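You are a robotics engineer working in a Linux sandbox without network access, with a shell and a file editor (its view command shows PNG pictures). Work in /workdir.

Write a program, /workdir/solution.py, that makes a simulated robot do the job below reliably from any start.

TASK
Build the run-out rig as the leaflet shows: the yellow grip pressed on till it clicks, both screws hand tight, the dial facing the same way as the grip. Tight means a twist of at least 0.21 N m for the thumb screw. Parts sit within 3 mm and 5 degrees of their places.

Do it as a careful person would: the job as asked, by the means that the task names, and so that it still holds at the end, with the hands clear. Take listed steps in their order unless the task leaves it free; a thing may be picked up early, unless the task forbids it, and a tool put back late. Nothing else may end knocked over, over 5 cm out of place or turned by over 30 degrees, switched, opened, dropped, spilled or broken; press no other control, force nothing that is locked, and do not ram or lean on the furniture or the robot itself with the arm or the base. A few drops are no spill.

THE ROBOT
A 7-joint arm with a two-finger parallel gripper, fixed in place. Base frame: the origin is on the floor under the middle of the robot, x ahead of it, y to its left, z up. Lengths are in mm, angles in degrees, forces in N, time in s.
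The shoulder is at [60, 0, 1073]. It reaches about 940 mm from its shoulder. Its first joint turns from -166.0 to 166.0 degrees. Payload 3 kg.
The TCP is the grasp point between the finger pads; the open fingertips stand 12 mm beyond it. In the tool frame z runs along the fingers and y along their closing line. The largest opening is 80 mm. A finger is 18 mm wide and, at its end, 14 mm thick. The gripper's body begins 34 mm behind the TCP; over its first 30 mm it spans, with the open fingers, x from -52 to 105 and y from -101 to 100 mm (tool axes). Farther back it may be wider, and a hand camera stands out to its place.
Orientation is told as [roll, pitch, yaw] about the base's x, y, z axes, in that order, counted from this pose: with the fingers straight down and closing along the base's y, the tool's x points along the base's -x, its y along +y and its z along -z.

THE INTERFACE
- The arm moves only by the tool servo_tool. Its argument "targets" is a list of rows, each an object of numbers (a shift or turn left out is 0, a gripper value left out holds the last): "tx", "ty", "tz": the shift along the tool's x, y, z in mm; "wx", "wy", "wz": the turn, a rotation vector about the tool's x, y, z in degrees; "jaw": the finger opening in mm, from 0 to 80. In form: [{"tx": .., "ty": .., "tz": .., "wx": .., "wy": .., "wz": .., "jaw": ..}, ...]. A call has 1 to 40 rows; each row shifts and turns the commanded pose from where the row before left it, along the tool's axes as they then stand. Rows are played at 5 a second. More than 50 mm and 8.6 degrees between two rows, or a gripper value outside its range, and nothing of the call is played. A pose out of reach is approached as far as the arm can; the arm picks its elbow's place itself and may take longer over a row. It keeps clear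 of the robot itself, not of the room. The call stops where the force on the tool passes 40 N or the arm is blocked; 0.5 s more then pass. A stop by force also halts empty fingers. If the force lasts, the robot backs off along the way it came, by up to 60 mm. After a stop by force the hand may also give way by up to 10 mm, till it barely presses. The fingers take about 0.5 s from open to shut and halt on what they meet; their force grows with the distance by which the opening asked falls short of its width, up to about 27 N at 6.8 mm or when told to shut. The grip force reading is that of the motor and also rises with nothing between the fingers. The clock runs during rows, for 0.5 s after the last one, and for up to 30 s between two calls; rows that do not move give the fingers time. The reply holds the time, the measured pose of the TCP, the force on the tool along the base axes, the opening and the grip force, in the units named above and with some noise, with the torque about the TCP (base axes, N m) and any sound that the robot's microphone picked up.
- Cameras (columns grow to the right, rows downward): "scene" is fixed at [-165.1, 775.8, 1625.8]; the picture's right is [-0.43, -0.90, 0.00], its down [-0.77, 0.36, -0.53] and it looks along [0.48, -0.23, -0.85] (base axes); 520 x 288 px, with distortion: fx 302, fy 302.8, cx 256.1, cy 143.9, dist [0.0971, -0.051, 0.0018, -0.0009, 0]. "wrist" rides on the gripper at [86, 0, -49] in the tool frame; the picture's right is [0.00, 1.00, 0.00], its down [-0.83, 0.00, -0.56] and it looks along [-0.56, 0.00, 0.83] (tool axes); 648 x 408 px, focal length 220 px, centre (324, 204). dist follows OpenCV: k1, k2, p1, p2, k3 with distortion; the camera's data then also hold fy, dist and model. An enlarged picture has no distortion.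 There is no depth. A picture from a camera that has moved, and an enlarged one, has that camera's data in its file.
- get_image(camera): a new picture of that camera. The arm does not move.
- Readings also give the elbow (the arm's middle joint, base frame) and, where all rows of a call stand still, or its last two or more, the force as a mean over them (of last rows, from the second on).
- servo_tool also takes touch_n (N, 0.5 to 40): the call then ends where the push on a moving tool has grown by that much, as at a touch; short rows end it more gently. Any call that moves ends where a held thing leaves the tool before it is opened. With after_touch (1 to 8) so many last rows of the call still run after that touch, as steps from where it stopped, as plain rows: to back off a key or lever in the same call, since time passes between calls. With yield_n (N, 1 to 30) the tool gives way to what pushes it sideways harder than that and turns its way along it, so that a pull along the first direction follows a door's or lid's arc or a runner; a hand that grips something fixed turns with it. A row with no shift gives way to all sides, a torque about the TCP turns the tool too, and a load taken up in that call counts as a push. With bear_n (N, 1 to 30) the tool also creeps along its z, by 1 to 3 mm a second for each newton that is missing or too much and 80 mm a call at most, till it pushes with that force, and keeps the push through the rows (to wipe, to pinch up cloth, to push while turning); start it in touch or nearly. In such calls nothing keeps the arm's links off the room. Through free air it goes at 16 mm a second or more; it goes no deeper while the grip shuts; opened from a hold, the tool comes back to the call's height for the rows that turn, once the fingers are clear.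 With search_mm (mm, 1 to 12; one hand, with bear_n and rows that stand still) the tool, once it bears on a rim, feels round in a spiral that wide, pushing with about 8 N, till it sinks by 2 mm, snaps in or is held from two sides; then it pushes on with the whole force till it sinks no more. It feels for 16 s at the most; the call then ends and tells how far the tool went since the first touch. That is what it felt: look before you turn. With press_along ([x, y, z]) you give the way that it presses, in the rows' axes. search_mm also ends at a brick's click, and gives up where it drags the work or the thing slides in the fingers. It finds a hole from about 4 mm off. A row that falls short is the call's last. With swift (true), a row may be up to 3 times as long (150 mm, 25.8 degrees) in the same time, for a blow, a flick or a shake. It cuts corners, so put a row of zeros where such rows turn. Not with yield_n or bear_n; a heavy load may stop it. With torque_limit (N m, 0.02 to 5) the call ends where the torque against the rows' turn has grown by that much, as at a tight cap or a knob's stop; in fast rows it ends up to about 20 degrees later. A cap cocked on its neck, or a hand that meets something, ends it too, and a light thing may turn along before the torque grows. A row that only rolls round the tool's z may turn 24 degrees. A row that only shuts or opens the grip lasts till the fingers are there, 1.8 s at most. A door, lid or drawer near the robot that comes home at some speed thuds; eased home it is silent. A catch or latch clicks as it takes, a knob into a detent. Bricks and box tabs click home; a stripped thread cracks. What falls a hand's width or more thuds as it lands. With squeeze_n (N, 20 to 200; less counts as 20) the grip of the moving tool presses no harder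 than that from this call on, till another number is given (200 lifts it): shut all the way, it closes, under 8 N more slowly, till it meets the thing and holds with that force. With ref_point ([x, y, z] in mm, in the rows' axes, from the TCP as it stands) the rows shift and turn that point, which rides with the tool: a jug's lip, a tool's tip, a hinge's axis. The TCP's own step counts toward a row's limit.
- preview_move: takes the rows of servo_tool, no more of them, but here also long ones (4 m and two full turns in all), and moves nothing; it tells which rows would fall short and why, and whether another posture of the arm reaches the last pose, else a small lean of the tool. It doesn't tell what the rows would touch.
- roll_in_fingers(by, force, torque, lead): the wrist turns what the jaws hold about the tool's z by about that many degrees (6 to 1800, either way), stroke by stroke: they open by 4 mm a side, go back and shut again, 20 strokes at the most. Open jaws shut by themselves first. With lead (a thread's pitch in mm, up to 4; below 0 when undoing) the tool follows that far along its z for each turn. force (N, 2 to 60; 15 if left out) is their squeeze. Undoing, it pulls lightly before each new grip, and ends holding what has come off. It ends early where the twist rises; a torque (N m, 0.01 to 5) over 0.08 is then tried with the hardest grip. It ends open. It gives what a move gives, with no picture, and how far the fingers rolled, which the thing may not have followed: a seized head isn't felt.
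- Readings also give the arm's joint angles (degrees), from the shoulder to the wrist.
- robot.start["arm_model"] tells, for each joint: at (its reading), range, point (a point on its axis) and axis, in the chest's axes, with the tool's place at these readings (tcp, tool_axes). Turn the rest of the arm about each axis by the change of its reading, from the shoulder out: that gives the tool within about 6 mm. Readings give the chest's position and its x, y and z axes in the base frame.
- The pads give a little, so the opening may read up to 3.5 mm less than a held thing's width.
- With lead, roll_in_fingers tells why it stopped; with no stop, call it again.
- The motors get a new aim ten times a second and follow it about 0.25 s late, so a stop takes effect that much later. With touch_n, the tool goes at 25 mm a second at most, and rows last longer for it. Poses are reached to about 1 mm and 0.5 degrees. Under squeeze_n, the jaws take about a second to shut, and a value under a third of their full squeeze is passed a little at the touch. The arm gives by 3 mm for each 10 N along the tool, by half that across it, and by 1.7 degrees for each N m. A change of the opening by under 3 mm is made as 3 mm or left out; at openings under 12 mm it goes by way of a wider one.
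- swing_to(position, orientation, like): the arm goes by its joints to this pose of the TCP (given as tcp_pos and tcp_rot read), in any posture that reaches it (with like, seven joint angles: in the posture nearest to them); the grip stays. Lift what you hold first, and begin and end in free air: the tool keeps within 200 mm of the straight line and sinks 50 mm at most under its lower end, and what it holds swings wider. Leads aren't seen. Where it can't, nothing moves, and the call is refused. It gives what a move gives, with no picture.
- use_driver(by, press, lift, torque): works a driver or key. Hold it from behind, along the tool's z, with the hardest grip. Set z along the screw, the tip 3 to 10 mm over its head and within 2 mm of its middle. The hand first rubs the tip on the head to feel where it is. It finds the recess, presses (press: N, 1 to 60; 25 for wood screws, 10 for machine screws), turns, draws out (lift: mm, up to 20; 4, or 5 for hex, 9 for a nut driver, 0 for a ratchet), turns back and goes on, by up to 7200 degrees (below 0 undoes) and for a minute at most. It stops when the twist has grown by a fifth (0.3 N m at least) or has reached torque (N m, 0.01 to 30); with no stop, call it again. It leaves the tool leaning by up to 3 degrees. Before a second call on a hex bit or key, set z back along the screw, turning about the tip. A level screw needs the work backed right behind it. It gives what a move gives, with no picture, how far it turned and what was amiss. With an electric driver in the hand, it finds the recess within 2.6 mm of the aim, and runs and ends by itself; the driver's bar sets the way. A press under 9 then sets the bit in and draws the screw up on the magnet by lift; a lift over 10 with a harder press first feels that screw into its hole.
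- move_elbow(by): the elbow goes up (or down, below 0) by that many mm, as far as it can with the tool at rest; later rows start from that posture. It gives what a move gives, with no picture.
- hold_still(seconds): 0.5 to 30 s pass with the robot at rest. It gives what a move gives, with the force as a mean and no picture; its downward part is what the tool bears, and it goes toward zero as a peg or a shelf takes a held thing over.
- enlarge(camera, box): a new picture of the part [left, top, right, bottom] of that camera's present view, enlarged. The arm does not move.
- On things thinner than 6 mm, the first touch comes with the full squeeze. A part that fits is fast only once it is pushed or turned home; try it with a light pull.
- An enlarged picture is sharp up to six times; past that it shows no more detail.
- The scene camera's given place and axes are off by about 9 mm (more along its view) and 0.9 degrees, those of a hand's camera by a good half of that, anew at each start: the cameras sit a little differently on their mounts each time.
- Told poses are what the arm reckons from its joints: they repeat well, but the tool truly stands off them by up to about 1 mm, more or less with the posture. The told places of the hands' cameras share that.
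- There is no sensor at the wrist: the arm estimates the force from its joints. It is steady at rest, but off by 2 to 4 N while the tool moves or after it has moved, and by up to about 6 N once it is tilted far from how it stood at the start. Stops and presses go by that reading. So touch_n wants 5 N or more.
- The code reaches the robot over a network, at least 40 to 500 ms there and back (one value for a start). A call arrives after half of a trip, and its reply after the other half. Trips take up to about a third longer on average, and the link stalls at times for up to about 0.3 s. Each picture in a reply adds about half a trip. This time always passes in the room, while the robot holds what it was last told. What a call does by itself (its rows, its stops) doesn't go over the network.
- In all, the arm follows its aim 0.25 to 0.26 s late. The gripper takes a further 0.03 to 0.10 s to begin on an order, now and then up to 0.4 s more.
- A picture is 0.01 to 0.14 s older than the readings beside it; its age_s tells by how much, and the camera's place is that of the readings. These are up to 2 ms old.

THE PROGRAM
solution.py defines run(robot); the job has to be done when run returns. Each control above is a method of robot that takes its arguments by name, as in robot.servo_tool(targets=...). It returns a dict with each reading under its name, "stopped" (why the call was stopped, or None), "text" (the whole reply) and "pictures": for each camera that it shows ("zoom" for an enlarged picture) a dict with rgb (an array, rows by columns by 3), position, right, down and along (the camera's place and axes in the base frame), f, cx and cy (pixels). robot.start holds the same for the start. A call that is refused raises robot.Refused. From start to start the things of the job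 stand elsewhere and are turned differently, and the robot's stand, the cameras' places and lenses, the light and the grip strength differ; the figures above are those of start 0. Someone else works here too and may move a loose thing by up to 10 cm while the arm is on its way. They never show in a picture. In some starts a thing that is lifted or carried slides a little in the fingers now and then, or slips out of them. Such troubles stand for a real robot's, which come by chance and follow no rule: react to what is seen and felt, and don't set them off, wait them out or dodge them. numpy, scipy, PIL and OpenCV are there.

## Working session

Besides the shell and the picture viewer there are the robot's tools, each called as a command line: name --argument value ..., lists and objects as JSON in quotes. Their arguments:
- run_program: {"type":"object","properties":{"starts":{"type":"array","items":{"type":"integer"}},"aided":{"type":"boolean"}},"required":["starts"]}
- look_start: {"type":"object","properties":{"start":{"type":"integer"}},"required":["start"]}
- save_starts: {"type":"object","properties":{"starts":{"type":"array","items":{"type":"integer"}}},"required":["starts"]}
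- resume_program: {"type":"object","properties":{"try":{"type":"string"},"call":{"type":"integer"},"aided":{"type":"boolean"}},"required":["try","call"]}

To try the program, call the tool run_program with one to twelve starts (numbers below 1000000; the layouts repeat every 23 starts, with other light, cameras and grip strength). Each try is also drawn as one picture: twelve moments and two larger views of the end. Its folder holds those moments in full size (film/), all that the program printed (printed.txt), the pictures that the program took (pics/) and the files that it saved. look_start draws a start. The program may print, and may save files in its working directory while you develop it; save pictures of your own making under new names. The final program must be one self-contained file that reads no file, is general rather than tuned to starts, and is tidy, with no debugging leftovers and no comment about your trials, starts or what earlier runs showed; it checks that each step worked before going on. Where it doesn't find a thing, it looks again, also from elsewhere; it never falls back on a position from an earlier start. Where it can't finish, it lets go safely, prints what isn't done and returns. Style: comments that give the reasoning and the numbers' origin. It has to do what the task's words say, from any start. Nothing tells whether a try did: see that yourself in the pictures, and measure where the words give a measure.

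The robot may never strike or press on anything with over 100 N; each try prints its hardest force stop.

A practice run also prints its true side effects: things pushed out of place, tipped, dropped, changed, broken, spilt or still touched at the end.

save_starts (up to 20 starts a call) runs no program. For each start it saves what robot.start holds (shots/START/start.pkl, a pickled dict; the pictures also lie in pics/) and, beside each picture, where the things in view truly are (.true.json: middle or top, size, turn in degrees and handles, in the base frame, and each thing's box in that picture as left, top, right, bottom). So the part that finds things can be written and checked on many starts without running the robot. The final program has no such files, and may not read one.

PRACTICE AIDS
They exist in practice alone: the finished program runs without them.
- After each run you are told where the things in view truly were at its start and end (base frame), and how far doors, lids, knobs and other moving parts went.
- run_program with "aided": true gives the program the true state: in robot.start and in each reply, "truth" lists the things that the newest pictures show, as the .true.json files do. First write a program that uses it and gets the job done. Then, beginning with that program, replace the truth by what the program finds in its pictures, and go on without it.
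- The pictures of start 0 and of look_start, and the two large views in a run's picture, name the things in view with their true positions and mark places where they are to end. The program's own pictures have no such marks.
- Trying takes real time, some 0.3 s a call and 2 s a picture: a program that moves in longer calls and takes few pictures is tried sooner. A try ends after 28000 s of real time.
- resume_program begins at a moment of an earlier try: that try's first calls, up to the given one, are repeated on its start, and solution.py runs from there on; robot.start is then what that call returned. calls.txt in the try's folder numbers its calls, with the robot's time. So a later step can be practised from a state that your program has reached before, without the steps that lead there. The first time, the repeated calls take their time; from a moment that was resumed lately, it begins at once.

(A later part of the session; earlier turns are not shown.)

```bash
cd /workdir; for s in 1 7 8 13; do echo "## $s"; grep " X \|SETBACK\|next_carry\| grip w" runs/023_start$s/log.txt | cut -c1-230; done
```

```text
## 1
[27]   next_carry test bar test bar cost 2.0 final True w 12 rel 30.0 tilts 63 27 goal [448.1 397.8 786.4] cpu 0.6
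[29] X before [('tes', [187.0, 603.0, 818.0], -39.0, 0), ('pil', [245.0, 555.0, 755.0], -39.0, 0)]
[39]   grip w 11.5 of 12 gap 9.0 [-0.4 -0.4 -0.2  0.3 -0.2 -0. ] cpu 0.0
[41] X gripped [('tes', [187.0, 603.0, 818.0], -39.0, 0), ('pil', [245.0, 555.0, 755.0], -39.0, 0)]
[44] X up 45 [ 0.   0.  45.2] [0. 0. 0.] [-0.6 -0.3 -0.7] [('tes', [187.0, 603.0, 863.0], -39.0, 0), ('pil', [245.0, 555.0, 755.0], -39.0, 0)]
[49] X down None [-0.3 -0.4  0. ] [('tes', [186.0, 602.0, 818.0], -39.0, 0), ('pil', [245.0, 555.0, 755.0], -39.0, 0)]
[52]   next_carry test bar test bar cost 1.9 final True w 12 rel 30.0 tilts 63 27 goal [448.1 397.8 786.4] cpu 0.6
[54] X before [('tes', [186.0, 602.0, 818.0], -39.0, 0), ('pil', [245.0, 555.0, 755.0], -39.0, 0)]
[63]   grip w 11.5 of 12 gap 9.0 [ 0.2  0.3 -0.2  0.1 -0.2  0. ] cpu 0.0
[65] X gripped [('tes', [186.0, 603.0, 818.0], -39.0, 0), ('pil', [244.0, 555.0, 755.0], -39.0, 0)]
[68] X up 4 [-0.1 -0.3  3.3] [0.1 0.  0. ] [-0.2  0.8 -2.1] [('tes', [186.0, 603.0, 821.0], -39.0, 0), ('pil', [244.0, 555.0, 755.0], -39.0, 0)]
[71] X up 8 [-0.6 -0.4  7. ] [0.1 0.  0. ] [ 0.2  1.7 -2.6] [('tes', [186.0, 603.0, 823.0], -36.0, 0), ('pil', [244.0, 555.0, 755.0], -39.0, 0)]
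[74] X up 12 [-0.4 -0.3 11.8] [0.1 0.  0. ] [ 0.2  0.3 -1.2] [('tes', [186.0, 603.0, 828.0], -36.0, 0), ('pil', [244.0, 555.0, 755.0], -39.0, 0)]
[77] X up 16 [-0.3 -0.7 15.5] [ 0.1 -0.1  0.1] [ 0.8  0.6 -2.9] [('tes', [186.0, 603.0, 832.0], -36.0, 0), ('pil', [244.0, 555.0, 755.0], -39.0, 0)]
[80] X up 20 [-0.7 -0.7 18.9] [0.1 0.  0. ] [-0.8 -1.3 -2.8] [('tes', [186.0, 603.0, 836.0], -36.0, 0), ('pil', [244.0, 555.0, 755.0], -39.0, 0)]
[83] X up 25 [-0.5 -0.6 24.1] [0.1 0.  0. ] [-2.1 -0.4 -3.6] [('tes', [186.0, 603.0, 841.0], -36.0, 0), ('pil', [244.0, 555.0, 755.0], -39.0, 0)]
[86] X up 30 [ 0.4 -0.9 29.6] [ 0.1 -0.1  0. ] [-2.   0.7 -1. ] [('tes', [186.0, 602.0, 846.0], -36.0, 0), ('pil', [244.0, 555.0, 755.0], -39.0, 0)]
[89] X up 45 [ 0.  -1.  44.2] [0.1 0.  0. ] [ 1.  -0.3 -0.6] [('tes', [186.0, 602.0, 861.0], -36.0, 0), ('pil', [244.0, 555.0, 755.0], -39.0, 0)]
[94] X down None [ 0.1 -0.4  1.3] [('tes', [186.0, 603.0, 818.0], -36.0, 0), ('pil', [244.0, 555.0, 755.0], -39.0, 0)]
[97]   next_carry test bar test bar cost 1.9 final True w 12 rel 30.0 tilts 63 27 goal [448.1 397.8 786.4] cpu 0.6
[99] X before [('tes', [187.0, 603.0, 818.0], -36.0, 0), ('pil', [244.0, 555.0, 755.0], -39.0, 0)]
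[108]   grip w 11.5 of 12 gap 9.0 [ 0.  -0.4 -0.5  0.4 -0.1 -0.2] cpu 0.0
[110] X gripped [('tes', [187.0, 603.0, 818.0], -36.0, 0), ('pil', [244.0, 555.0, 755.0], -39.0, 0)]
[113] X up 45 [ 0.   0.2 45.5] [0. 0. 0.] [ 0.   1.1 -1. ] [('tes', [187.0, 603.0, 863.0], -36.0, 0), ('pil', [244.0, 555.0, 755.0], -40.0, 0)]
[118] X down None [-0.2 -0.4  0.5] [('tes', [187.0, 602.0, 818.0], -36.0, 0), ('pil', [245.0, 555.0, 755.0], -39.0, 0)]
## 7
[26]   next_carry test bar test bar cost 2.7 final True w 12 rel 30.0 tilts 63 27 goal [436.8 438.8 786.6] cpu 0.7
[28] X before [('tes', [206.0, 751.0, 818.0], -35.0, 0), ('pil', [268.0, 708.0, 755.0], -35.0, 0)]
[38]   grip w 11.5 of 12 gap 9.0 [ 0.2 -0.4 -0.2  0.1 -0.2  0.2] cpu 0.0
[40] X gripped [('tes', [206.0, 751.0, 818.0], -35.0, 0), ('pil', [268.0, 708.0, 755.0], -35.0, 0)]
[43] X up 45 [ 0.   0.6 44.7] [ 0.1 -0.   0. ] [ 0.  -0.5 -3. ] [('tes', [206.0, 752.0, 863.0], -35.0, 0), ('pil', [268.0, 708.0, 755.0], -35.0, 0)]
[48] X down None [0.  0.5 0.4] [('tes', [206.0, 751.0, 818.0], -35.0, 0), ('pil', [268.0, 708.0, 755.0], -35.0, 0)]
[51]   next_carry test bar test bar cost 2.7 final True w 12 rel 30.0 tilts 63 27 goal [436.8 438.8 786.6] cpu 0.6
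[53] X before [('tes', [206.0, 752.0, 818.0], -35.0, 0), ('pil', [268.0, 708.0, 755.0], -35.0, 0)]
[62]   grip w 11.5 of 12 gap 9.0 [-0.1  0.1  0.1  0.   0.3 -0.1] cpu 0.0
[64] X gripped [('tes', [206.0, 752.0, 818.0], -35.0, 0), ('pil', [268.0, 708.0, 755.0], -35.0, 0)]
[67] X up 4 [-0.1  0.1  4.1] [0.  0.  0.1] [ 0.8  4.2 -2.7] [('tes', [206.0, 752.0, 822.0], -35.0, 0), ('pil', [268.0, 708.0, 755.0], -35.0, 0)]
[70] X up 8 [ 0.  -0.1  8. ] [0.  0.  0.1] [ 1.1  3.5 -1.1] [('tes', [207.0, 752.0, 826.0], -35.0, 0), ('pil', [268.0, 708.0, 755.0], -35.0, 0)]
[73] X up 12 [ 0.1  0.  12.6] [0. 0. 0.] [ 1.7  4.5 -2.1] [('tes', [207.0, 752.0, 830.0], -35.0, 0), ('pil', [268.0, 708.0, 755.0], -35.0, 0)]
[76] X up 16 [ 0.1 -0.1 16.2] [0. 0. 0.] [ 2.6  5.  -0.8] [('tes', [207.0, 752.0, 834.0], -35.0, 0), ('pil', [268.0, 708.0, 755.0], -35.0, 0)]
[79] X up 20 [ 0.3  0.  20. ] [0.  0.  0.1] [ 1.8  3.6 -2.4] [('tes', [207.0, 752.0, 838.0], -35.0, 0), ('pil', [268.0, 708.0, 755.0], -35.0, 0)]
[82] X up 25 [ 0.5  0.2 25.1] [ 0.  0. -0.] [ 0.9  2.8 -2.1] [('tes', [207.0, 752.0, 843.0], -35.0, 0), ('pil', [268.0, 708.0, 755.0], -35.0, 0)]
[85] X up 30 [-0.3  0.4 30.2] [0.  0.  0.1] [ 0.2  4.7 -3.1] [('tes', [206.0, 752.0, 848.0], -35.0, 0), ('pil', [268.0, 708.0, 755.0], -35.0, 0)]
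[88] X up 45 [ 0.1 -0.6 45.5] [0. 0. 0.] [ 2.7  4.4 -2.2] [('tes', [207.0, 751.0, 863.0], -35.0, 0), ('pil', [268.0, 708.0, 755.0], -35.0, 0)]
[93] X down None [0.6 0.3 0.1] [('tes', [207.0, 752.0, 818.0], -35.0, 0), ('pil', [268.0, 708.0, 755.0], -36.0, 0)]
[96]   next_carry test bar test bar cost 2.6 final True w 12 rel 30.0 tilts 63 27 goal [436.8 438.8 786.6] cpu 0.6
[98] X before [('tes', [207.0, 752.0, 818.0], -35.0, 0), ('pil', [268.0, 708.0, 755.0], -36.0, 0)]
[107]   grip w 11.5 of 12 gap 9.0 [ 0.3  0.2  0.2 -0.   0.3  0. ] cpu 0.0
[109] X gripped [('tes', [207.0, 752.0, 818.0], -35.0, 0), ('pil', [268.0, 708.0, 755.0], -36.0, 0)]
[112] X up 45 [-0.5  0.2 44.8] [-0. -0.  0.] [ 0.2  4.1 -2.5] [('tes', [206.0, 752.0, 863.0], -35.0, 0), ('pil', [268.0, 708.0, 755.0], -35.0, 0)]
[117] X down None [0.7 0.3 0.2] [('tes', [207.0, 752.0, 818.0], -35.0, 0), ('pil', [268.0, 708.0, 755.0], -36.0, 0)]
## 8
[26]   next_carry test bar test bar cost 2.6 final True w 12 rel 30.0 tilts 63 27 goal [322.2 454.9 786.8] cpu 0.6
[28] X before [('tes', [161.0, 731.0, 818.0], -23.0, 0), ('pil', [231.0, 702.0, 755.0], -23.0, 0)]
[37]   grip w 11.6 of 12 gap 9.0 [ 0.6 -0.   0.2  0.1  0.1 -0.1] cpu 0.0
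[39] X gripped [('tes', [161.0, 732.0, 818.0], -23.0, 0), ('pil', [230.0, 702.0, 755.0], -23.0, 0)]
[42] X up 45 [-0.2  0.4 44.5] [ 0. -0. -0.] [-2.2  1.  -0.8] [('tes', [161.0, 732.0, 862.0], -23.0, 0), ('pil', [230.0, 703.0, 755.0], -23.0, 0)]
[47] X down None [-0.3 -0.4 -0.2] [('tes', [161.0, 732.0, 818.0], -23.0, 0), ('pil', [230.0, 703.0, 755.0], -23.0, 0)]
[50]   next_carry test bar test bar cost 2.5 final True w 12 rel 30.0 tilts 72 18 goal [322.2 454.9 786.8] cpu 0.6
[52] X before [('tes', [161.0, 732.0, 818.0], -23.0, 0), ('pil', [230.0, 703.0, 755.0], -23.0, 0)]
[61]   grip w 11.6 of 12 gap 9.0 [-0.6  0.3  0.4  0.1  0.2 -0.4] cpu 0.0
[63] X gripped [('tes', [161.0, 733.0, 818.0], -23.0, 0), ('pil', [230.0, 703.0, 755.0], -23.0, 0)]
[66] X up 4 [-0.1 -0.2  4.1] [-0.  -0.  -0.1] [-2.8 -1.2 -1.2] [('tes', [161.0, 733.0, 822.0], -23.0, 0), ('pil', [230.0, 703.0, 755.0], -23.0, 0)]
[69] X up 8 [-0.2 -0.1  8.1] [-0.  -0.  -0.1] [-2.2  2.2 -1.5] [('tes', [161.0, 733.0, 825.0], -23.0, 0), ('pil', [230.0, 703.0, 755.0], -23.0, 0)]
[72] X up 12 [ 0.1 -0.2 11.8] [0. 0. 0.] [-2.5  2.5 -1.9] [('tes', [161.0, 733.0, 829.0], -23.0, 0), ('pil', [230.0, 703.0, 755.0], -23.0, 0)]
[75] X up 16 [ 0.1 -0.2 15.8] [0. 0. 0.] [-1.6  2.2 -1.5] [('tes', [161.0, 733.0, 833.0], -23.0, 0), ('pil', [230.0, 703.0, 755.0], -23.0, 0)]
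[78] X up 20 [-0.6 -0.4 20.2] [ 0.  -0.1 -0. ] [-2.5  2.4 -1.2] [('tes', [161.0, 733.0, 838.0], -23.0, 0), ('pil', [230.0, 703.0, 755.0], -23.0, 0)]
[81] X up 25 [-0.5 -0.1 24.8] [ 0.  0. -0.] [-3.7  2.7 -1.7] [('tes', [161.0, 733.0, 843.0], -23.0, 0), ('pil', [230.0, 703.0, 755.0], -23.0, 0)]
[84] X up 30 [-0.2 -0.1 30. ] [0. 0. 0.] [-3.2  2.5 -0.9] [('tes', [161.0, 733.0, 848.0], -23.0, 0), ('pil', [230.0, 703.0, 755.0], -23.0, 0)]
[87] X up 45 [ 0.  -0.1 45.4] [-0.  -0.  -0.1] [-1.5  2.1 -1.2] [('tes', [160.0, 733.0, 864.0], -23.0, 0), ('pil', [230.0, 703.0, 755.0], -23.0, 0)]
[92] X down None [-0.2 -0.8  0.3] [('tes', [161.0, 732.0, 818.0], -23.0, 0), ('pil', [230.0, 703.0, 755.0], -23.0, 0)]
[95]   next_carry test bar test bar cost 2.6 final True w 12 rel 30.0 tilts 63 27 goal [322.2 454.9 786.8] cpu 0.7
[97] X before [('tes', [161.0, 732.0, 818.0], -23.0, 0), ('pil', [230.0, 703.0, 755.0], -23.0, 0)]
[106]   grip w 11.4 of 12 gap 9.0 [ 0.5 -0.4 -0.9  0.   0.1 -0.2] cpu 0.0
[108] X gripped [('tes', [161.0, 733.0, 818.0], -22.0, 0), ('pil', [230.0, 703.0, 755.0], -23.0, 0)]
[111] X up 45 [ 0.6 -0.7 43.2] [-0.   0.1  0.1] [-3.1  0.7 -0.2] [('tes', [161.0, 733.0, 861.0], -22.0, 0), ('pil', [230.0, 703.0, 755.0], -23.0, 0)]
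[116] X down None [-0.4 -0.6  0.1] [('tes', [160.0, 732.0, 818.0], -22.0, 0), ('pil', [230.0, 703.0, 755.0], -23.0, 0)]
## 13
[32] SETBACK the base plate is not seen clearly
```

```bash
cd /workdir; wc -l src/* dev/*; ls runs | tail -20
```

```text
    105 src/a_geom.py
    146 src/b_shape.py
    163 src/c_parts.py
    188 src/d_view.py
    229 src/e_scene.py
    129 src/f_reach.py
    174 src/g_plan.py
    148 src/h_arm.py
    145 src/i_find.py
    419 src/j_job.py
      7 dev/build.py
     23 dev/det.py
     13 dev/h1.py
     18 dev/h2.py
     23 dev/h3.py
     13 dev/h4.py
      2 dev/lg.sh
     47 dev/lib0.py
     94 dev/log.py
     19 dev/mont.py
     34 dev/plan.py
      0 dev/scenes
      6 dev/sub.py
     43 dev/tools.py
   2188 total
021_start0
021_start1
021_start10
021_start11
021_start2
021_start3
021_start4
021_start5
021_start6
021_start7
021_start8
021_start9
022_start0
022_start1
022_start7
022_start9
023_start1
023_start13
023_start7
023_start8wc: dev/scenes: Is a directory
```

```bash
cd /workdir; cat src/a_geom.py src/b_shape.py src/c_parts.py
```

```text
"""Builds the run-out rig in the leaflet's order.

Every part is found with the wrist camera by fitting its edge model to pictures, is
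measured again in the fingers, and is checked in its seat before the next one is fetched.
Poses are 4x4 matrices in the robot's base frame; lengths are in mm, angles in degrees.
"""
import itertools
from collections import Counter
from contextlib import contextmanager
from functools import cached_property, partial

import cv2
import numpy as np
from scipy.optimize import least_squares
from scipy.spatial.transform import Rotation

X, Y, Z = np.eye(3)


# ---------------------------------------------------------------- geometry

def unit(v):
    v = np.asarray(v, float)
    return v / np.maximum(np.linalg.norm(v, axis=-1, keepdims=True), 1e-9)


def shift(x=0.0, y=0.0, z=0.0):
    T = np.eye(4)
    T[:3, 3] = x, y, z
    return T


def turn(axis, degrees):
    T = np.eye(4)
    T[:3, :3] = cv2.Rodrigues(np.radians(degrees) * np.asarray(axis, float))[0]
    return T


def frame(x, y, z, origin=(0, 0, 0)):
    T = np.eye(4)
    T[:3] = np.stack([x, y, z, origin], 1)
    return T


def inv(T):
    out = np.eye(4)
    out[:3, :3] = T[:3, :3].T
    out[:3, 3] = -T[:3, :3].T @ T[:3, 3]
    return out


def carry(T, points):
    return np.asarray(points, float) @ T[:3, :3].T + T[:3, 3]


def carry_all(poses, points):
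    """The points as each pose carries them."""
    rows = poses[:, :3].reshape(-1, 4).astype(np.float32) @ np.c_[points, np.ones(len(points))].T.astype(np.float32)
    return rows.reshape(len(poses), 3, len(points)).transpose(0, 2, 1)


def rotvec(T):
    return Rotation.from_matrix(T[:3, :3]).as_rotvec(degrees=True)


def from_six(d):
    """The pose that is shifted by d[:3] and turned by the rotation vector d[3:]."""
    return shift(*d[:3]) @ turn(d[3:], 1.0)


def to_six(T):
    return np.r_[T[:3, 3], rotvec(T)]


def near(A, B, mm, degrees):
    d = to_six(inv(A) @ B)
    return np.linalg.norm(d[:3]) < mm and np.linalg.norm(d[3:]) < degrees


def about(point, T):
    """The motion T, carried out about a point instead of the origin."""
    return shift(*point) @ T @ shift(*-np.asarray(point, float))


def angle(a, b):
    return np.degrees(np.arccos(np.clip(unit(a) @ unit(b), -1, 1)))


def heading(v):
    return np.degrees(np.arctan2(v[1], v[0]))


def swing_onto(a, b):
    """The least turn that lays direction a on direction b."""
    axis = np.cross(a, b)
    if np.linalg.norm(axis) < 1e-9:
        axis = np.cross(a, X if abs(a[0]) < 0.9 else Y)
    return turn(unit(axis), angle(a, b))


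def between(A, B, s):
    """The pose a fraction s of the straight way from A to B."""
    T = A @ turn(rotvec(inv(A) @ B), s)
    T[:3, 3] = (1 - s) * A[:3, 3] + s * B[:3, 3]
    return T


# ---------------------------------------------------------------- part models

class Shape:
    """A rigid thing: sharp edges and round outlines to fit, convex solids to hide and to hit."""

    def __init__(self, name):
        self.name = name
        self.points, self.tangents = np.zeros((0, 3)), np.zeros((0, 3))
        self.bulges = np.zeros((0, 3))      # from a rounded edge's core line out to its crest
        self.rods = []      # (middle of one end, middle of the other, radius)
        self.solids = []    # (outward normals, offsets, corners)

    def _add(self, points, tangents, at, bulge=(0, 0, 0)):
        self.points = np.vstack([self.points, carry(at, points)])
        self.tangents = np.vstack([self.tangents, tangents @ at[:3, :3].T])
        self.bulges = np.vstack([self.bulges, np.tile(at[:3, :3] @ bulge, (len(points), 1))])

    def line(self, a, b, at=np.eye(4), gap=1.5, bulge=(0, 0, 0)):
        a, b = np.array(a, float), np.array(b, float)
        n = max(2, int(np.linalg.norm(b - a) / gap))
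        s = (np.arange(n)[:, None] + 1) / (n + 1)
        self._add(a + s * (b - a), np.tile(unit(b - a), (n, 1)), at, bulge)
        return self

    def ring(self, radius, z, at=np.eye(4), gap=1.5):
        a = np.linspace(0, 2 * np.pi, max(12, int(2 * np.pi * radius / gap)), endpoint=False)
        c, s = np.cos(a), np.sin(a)
        self._add(np.c_[radius * c, radius * s, z + 0 * a], np.c_[-s, c, 0 * a], at)
        return self

    def solid(self, outline, z0, z1, at=np.eye(4)):
        """A convex prism over an anticlockwise outline."""
        p = np.array(outline, float)
        side = unit((np.roll(p, -1, 0) - p) @ [[0, -1], [1, 0]])
        normals = np.vstack([np.c_[side, 0 * side[:, 0]], -Z, Z]) @ at[:3, :3].T
        offsets = np.r_[(side * p).sum(1), -z0, z1] + normals @ at[:3, 3]
        corners = np.vstack([np.c_[p, np.full(len(p), z)] for z in (z0, z1)])
        self.solids.append((normals, offsets, carry(at, corners)))
        return self

    def wire(self, outline, z0, z1, at=np.eye(4), gap=1.5):
        """The edges of a prism."""
        for a, b in zip(outline, outline[1:] + outline[:1]):
            self.line((*a, z0), (*b, z0), at, gap).line((*a, z1), (*b, z1), at, gap)
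            self.line((*a, z0), (*a, z1), at, gap)
        return self

    def block(self, xs, ys, zs, at=np.eye(4)):
        """A box that hides and collides but has no edges to fit."""
        (x0, x1), (y0, y1) = sorted(xs), sorted(ys)
        return self.solid([(x1, y1), (x0, y1), (x0, y0), (x1, y0)], *zs, at)

    def box(self, x, y, z0, z1, rounding, gap=1.5):
        """A box about the z axis, with rounded edges."""
        core = np.array([x, y, z1 - z0]) / 2 - rounding
        for k in range(3):
            for signs in itertools.product((1, -1), repeat=2):
                out, along = np.insert(signs, k, 0), np.eye(3)[k]
                self.line((out - along) * core, (out + along) * core, shift(z=(z0 + z1) / 2), gap,
                          rounding * unit(out))
        return self.block((-x / 2, x / 2), (-y / 2, y / 2), (z0, z1))

    def rod(self, radius, z0, z1, at=np.eye(4), rims=(0, 0), gap=1.5):
        """A cylinder; rims gives each end's chamfer, or None where no edge shows."""
        a = np.linspace(0, 2 * np.pi, 16, endpoint=False)
        lo, hi = (0 if c is None else c for c in rims)
        self.solid(radius * np.c_[np.cos(a), np.sin(a)], z0, z1, at)
        self.rods.append((carry(at, Z * (z0 + lo)), carry(at, Z * (z1 - hi)), radius))
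        for chamfer, z, inward in ((rims[0], z0, 1), (rims[1], z1, -1)):
            if chamfer is not None:
                self.ring(radius, z + inward * chamfer, at, gap)
            if chamfer:
                self.ring(radius - chamfer, z, at, gap)
        return self

    @cached_property
    def corners(self):
        return np.vstack([s[2] for s in self.solids])

    @cached_property
    def middle(self):
        return (self.corners.min(0) + self.corners.max(0)) / 2

    @cached_property
    def radius(self):
        return np.linalg.norm(self.corners - self.middle, axis=1).max()

    @cached_property
    def core(self):
        """The middle of the bulkiest solid."""
        return max((s[2] for s in self.solids), key=lambda c: np.ptp(c, axis=0).prod()).mean(0)

    def skin(self, gap):
        """Points on the solids' surfaces, about gap mm apart."""
        out = []
        for _, _, corners in self.solids:
            low, high = np.split(corners, 2)
            counts = np.ceil(np.linalg.norm(np.roll(low, -1, 0) - low, axis=1) / gap).astype(int)
            rim = np.vstack([np.linspace(a, b, n, endpoint=False) for a, b, n in zip(low, np.roll(low, -1, 0), counts)])
            rise, middle = high[0] - low[0], low.mean(0)
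            out += [rim + s * rise for s in np.linspace(0, 1, int(np.ceil(np.linalg.norm(rise) / gap)) + 1)]
            for s in np.arange(0, 1, gap / np.linalg.norm(rim - middle, axis=1).min()):
                out += [middle + s * (rim - middle) + end for end in (0, rise)]
        points = np.vstack(out)
        return points[np.unique(np.round(points / (0.5 * gap)), axis=0, return_index=True)[1]]

    def hides(self, points, eye, grow):
        """Which points are out of sight from eye (both in this shape's frame)."""
        hidden = np.zeros(len(points), bool)
        ray = unit(points - eye)
        if not (np.linalg.norm(np.cross(ray, self.middle - eye), axis=1) < self.radius + 1).any():
            return hidden
        for normals, offsets, _ in self.solids:
            depth = offsets + grow - points @ normals.T
            rate = (eye - points) @ normals.T
            rate[np.abs(rate) < 1e-9] = 1e-9
            t = depth / rate
            enter = np.where(rate < 0, t, 0).max(1)
            leave = np.where(rate > 0, t, 1).min(1)
            hidden |= enter < leave
        return hidden

    def edges_from(self, eye):
        """Points and tangents of the edges and outlines seen from eye (in this shape's frame)."""
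        # A rounded edge shows at its crest, unless it forms the outline: then at its side.
        rounding = np.linalg.norm(self.bulges, axis=1, keepdims=True)
        side = unit(np.cross(self.tangents, eye - self.points))
        lean = (side * unit(self.bulges)).sum(1, keepdims=True)
        shown = np.where(np.abs(lean) > 0.7, rounding * side * np.sign(lean), self.bulges)
        points, tangents = [self.points + shown], [self.tangents]
        for a, b, radius in self.rods:
            axis = unit(b - a)
            out = (eye - a) - axis * ((eye - a) @ axis)
            k = radius / max(np.linalg.norm(out), 1e-6)
            if k < 0.9:
                n = max(2, int(np.linalg.norm(b - a) / 1.5))
                along = a + (np.arange(n)[:, None] + 1) / (n + 1) * (b - a)
                for sign in (1, -1):
                    touch = k * unit(out) + sign * np.sqrt(1 - k * k) * np.cross(axis, unit(out))
                    points.append(along + radius * touch)
                    tangents.append(np.tile(axis, (n, 1)))
        points, tangents = np.vstack(points), np.vstack(tangents)
        seen = ~self.hides(points, eye, -0.25 - 0.3 * rounding.max(initial=0))
        return points[seen], tangents[seen]


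# ---------------------------------------------------------------- the kit

# Sizes were measured in calibrated close-ups of the parts.
TABLE = 740.0
PLATE = 20.0                    # top of the base plate above the table
POST_X, POST_Y = 55.0, -5.0     # the pillars' counterbores; the rig's front is the base's -y
VEE_Y, STOP_Y = (31.0, -41.0), 61.0
BAR_HOLE = -75.0                # along the white block
FACING_FRONT = frame(X, Z, -Y)  # lays a part's z axis along -y
SPARE = 1.0                     # penalty of a hold that serves to move a part but not to fit it


class Kind(Shape):
    """A sort of part.

    It looks the same after a turn by `period` degrees about its z axis (0: round). rests are
    the ways it can lie on a level surface, the usual one first. holds are the places for the
    fingers: (middle of the touch, closing line, width, penalty).
    """

    def __init__(self, name, colour, period):
        super().__init__(name)
        self.colour, self.period, self.rests, self.holds = colour, period, [], []

    @cached_property
    def bulk(self):
        """Forty points spread through the part, drawn in from its surface."""
        points = np.random.default_rng(0).uniform(self.corners.min(0), self.corners.max(0), (20000, 3))
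        return points[np.any([(points @ n.T < o - 1).all(1) for n, o, _ in self.solids], 0)][:40]

    @cached_property
    def grasps(self):
        """Tool poses in the part's frame, with their widths and penalties."""
        out = []
        for point, line, width, penalty in self.holds:
            ahead = unit(np.cross(line, X if line is Y else Y))
            # Of a round part's two mirrored grasps one is the other, spun by half a turn.
            sides = (1,) if not self.period and line is not Z else (1, -1)
            for tilt, side in itertools.product(range(0, 360, 9), sides):
                z = carry(turn(line, tilt), ahead)
                tool = frame(np.cross(side * line, z), side * line, z, point)
                # Nearer the fingertips the hold is weaker, but they clear what the part rests on.
                for dx, dz in ((0, 0), (0, 4), (0, 7), (4, 4), (-4, 4)):
                    out.append((tool @ shift(-dx, 0, -dz), width, penalty + 0.008 * dz ** 2 + 0.05 * abs(dx)))
        return tuple(np.array(a) for a in zip(*out))

    def twins(self, T, step=15):
        """The poses in which the part looks as it does at T."""
        return np.array([T @ turn(Z, a) for a in range(0, 360, self.period or step)])

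    def lies(self, *turns):
        for T in turns:
            x, y, _ = carry(T, self.middle)
            self.rests.append(shift(-x, -y, -carry(T, self.corners)[:, 2].min()) @ T)
        return self

    def held(self, line, width, penalty, *points):
        self.holds += [(np.array(p, float), line, width, penalty) for p in points]
        return self


def make_base():
    kind = Kind("base", "slate", 360).box(150, 150, 2, PLATE, 1, gap=3).block((-70, 70), (-70, 70), (0, 2))
    for x in (-POST_X, POST_X):
        kind.ring(10.2, PLATE, shift(x, POST_Y)).ring(9.2, PLATE - 0.3, shift(x, POST_Y))
    for (x, y), side in itertools.product([(12, VEE_Y[0]), (12, VEE_Y[1]), (8, STOP_Y)], (1, -1)):
        kind.rod(3, PLATE, 29, shift(side * x, y), rims=(0, 1.3))
    return kind.lies(UP)


def make_holder(name, colour, height, holes):
    kind = Kind(name, colour, 360).box(200, 56, 0, height, 1, gap=3)
    for x, radius in holes:
        kind.ring(radius, height, shift(x))
    return kind.held(Y, 56, 0, *((x, 0, height - 10) for x in (0, -35, 35))).lies(UP)


def make_leaflet():
    board = shift(y=-96.5, z=2) @ turn(X, 60)
    kind = Kind("leaflet", "white", 360).block((-210, 210), (0, 302), (-3, 0), board)
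    corners = [(-210, 0, 0), (210, 0, 0), (210, 302, 0), (-210, 302, 0)]
    for a, b in zip(corners, corners[1:] + corners[:1]):
        kind.line(a, b, board, gap=5)
    kind.core = carry(board, (0, 20, 0))    # often only its foot is in view
    return kind.block((-210, 210), (-92, 96.5), (0, 2)).lies(UP)


def make_vee():
    kind = Kind("vee block", "steel", 180)
    kind.wire([(-20, 0), (20, 0), (20, 33), (15, 33), (0, 18), (-15, 33), (-20, 33)], -11, 11, FACING_FRONT)
    for half in (UP, turn(Z, 180)):
        kind.solid([(0, 0), (20, 0), (20, 33), (15, 33), (0, 18)], -11, 11, half @ FACING_FRONT)
        kind.ring(3.6, 0, half @ shift(12))
    kind.held(X, 40, 0, (0, 0, 19)).held(Y, 22, 0.3, (0, 0, 14))
    return kind.lies(UP, turn(X, 90), turn(Y, 90), OVER)


def make_stop():
    kind = Kind("end stop", "red", 180).box(30, 16, 0, 38, 1).ring(3.6, 0, shift(8)).ring(3.6, 0, shift(-8))
    kind.held(X, 30, 0, (0, 0, 24)).held(Y, 16, 0.3, (0, 0, 24))
    return kind.lies(UP, turn(X, 90), turn(Y, 90), OVER)


def make_bar():
    kind = Kind("test bar", "steel", 0).rod(6, 0, 134, rims=(0.8, 0.5)).rod(4, 134, 148, rims=(None, 1.2))
    kind.held(Y, 12, 0, (0, 0, 64)).held(Y, 12, 0.3, (0, 0, 72), (0, 0, 54))
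    return kind.lies(turn(Y, 90))


def make_grip():
    kind = Kind("grip", "yellow", 0).rod(15.2, 0, 18, rims=(1.2, 1.2)).ring(4.5, 0)
    kind.held(Y, 30, 0, (0, 0, 9)).held(Y, 30, 0.2, (0, 0, 13))
    return kind.lies(UP, OVER, turn(Y, 90))


def make_pillar():
    kind = Kind("pillar", "blue", 0).rod(9, 0, 52, rims=(1, 0.5)).rod(6, 52, 59, rims=(0, 1)).ring(3.8, 59)
    kind.held(Y, 18, 0, (0, 0, 40)).held(Y, 18, SPARE, (0, 0, 15)).held(Z, 59, SPARE, (0, 0, 29.5))
    return kind.lies(UP, turn(Y, 90), OVER)


def make_bridge():
    kind = Kind("bridge", "black", 180).box(140, 26, 0, 12, 0.8, gap=2)
    for (x, radius), z in itertools.product([(-POST_X, 7.1), (0, 8.1), (POST_X, 7.1)], (0, 12)):
        kind.ring(radius, z, shift(x))
    kind.held(Y, 26, 0, (0, 0, 8)).held(Y, 26, 0.8, (22, 0, 8), (-22, 0, 8)).held(Z, 12, 0.5, (20, 0, 6))
    return kind.lies(UP, turn(X, 90))


def make_screw():
    kind = Kind("thumb screw", "steel", 0).rod(2.9, 0, 69, rims=(1.2, 0)).ring(2.9, 15).rod(9.45, 69, 77)
    kind.rod(13.9, 77, 90, rims=(0, 1.5))
    kind.held(Y, 28, 0, (0, 0, 83.5)).held(Y, 6, SPARE, (0, 0, 55)).held(Z, 21, SPARE, (9, 0, 79.5), (-9, 0, 79.5))
    return kind.lies(turn(Y, 81.8), OVER)


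def make_bush():
    kind = Kind("bush", "brass", 0).rod(7, 0, 11, rims=(0.8, 0)).rod(11, 11, 23, rims=(0.8, 0.8))
    kind.ring(5.7, 23).ring(4.1, 22.4).ring(4.1, 0)
    kind.held(Y, 22, 0, (0, 0, 18)).held(Y, 14, SPARE, (0, 0, 3))
    return kind.lies(UP, OVER, turn(Y, 90))


def make_dial():
    body = shift(z=71) @ FACING_FRONT
    kind = Kind("dial", "white", 360).rod(2, 0, 14, rims=(0.8, None)).rod(4, 14, 37, rims=(0.8, 0))
    kind.rod(7.5, 37, 46, rims=(0, None)).rod(4, 96, 106, rims=(None, 0.5))
    kind.rod(28, 4.5, 9.5, body, rims=(0, None)).ring(25.3, 10, body).rod(26.7, -10, 4.5, body, rims=(0, None))
    kind.held(X, 56, 0, (0, -4, 71)).held(Y, 20, 0.5, (0, 0, 80))
    for slant in (-50, -25, 25, 50):
        kind.held(carry(turn(Y, slant), X), 56, SPARE, (0, -4, 71))
    return kind.lies(turn(X, -90), turn(X, 90))


UP, OVER = np.eye(4), turn(X, 180)
BASE, LEAFLET = make_base(), make_leaflet()
WHITE_BLOCK = make_holder("white block", "white", 30, [(BAR_HOLE, 7), (-20, 10), (30, 10), (78, 8)])
BLACK_BLOCK = make_holder("black block", "black", 42, [(-75, 4), (-10, 4), (65, 5)])
HOLDERS = WHITE_BLOCK, BLACK_BLOCK
VEE, STOP, BAR, GRIP, PILLAR = make_vee(), make_stop(), make_bar(), make_grip(), make_pillar()
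BRIDGE, SCREW, BUSH, DIAL = make_bridge(), make_screw(), make_bush(), make_dial()
```

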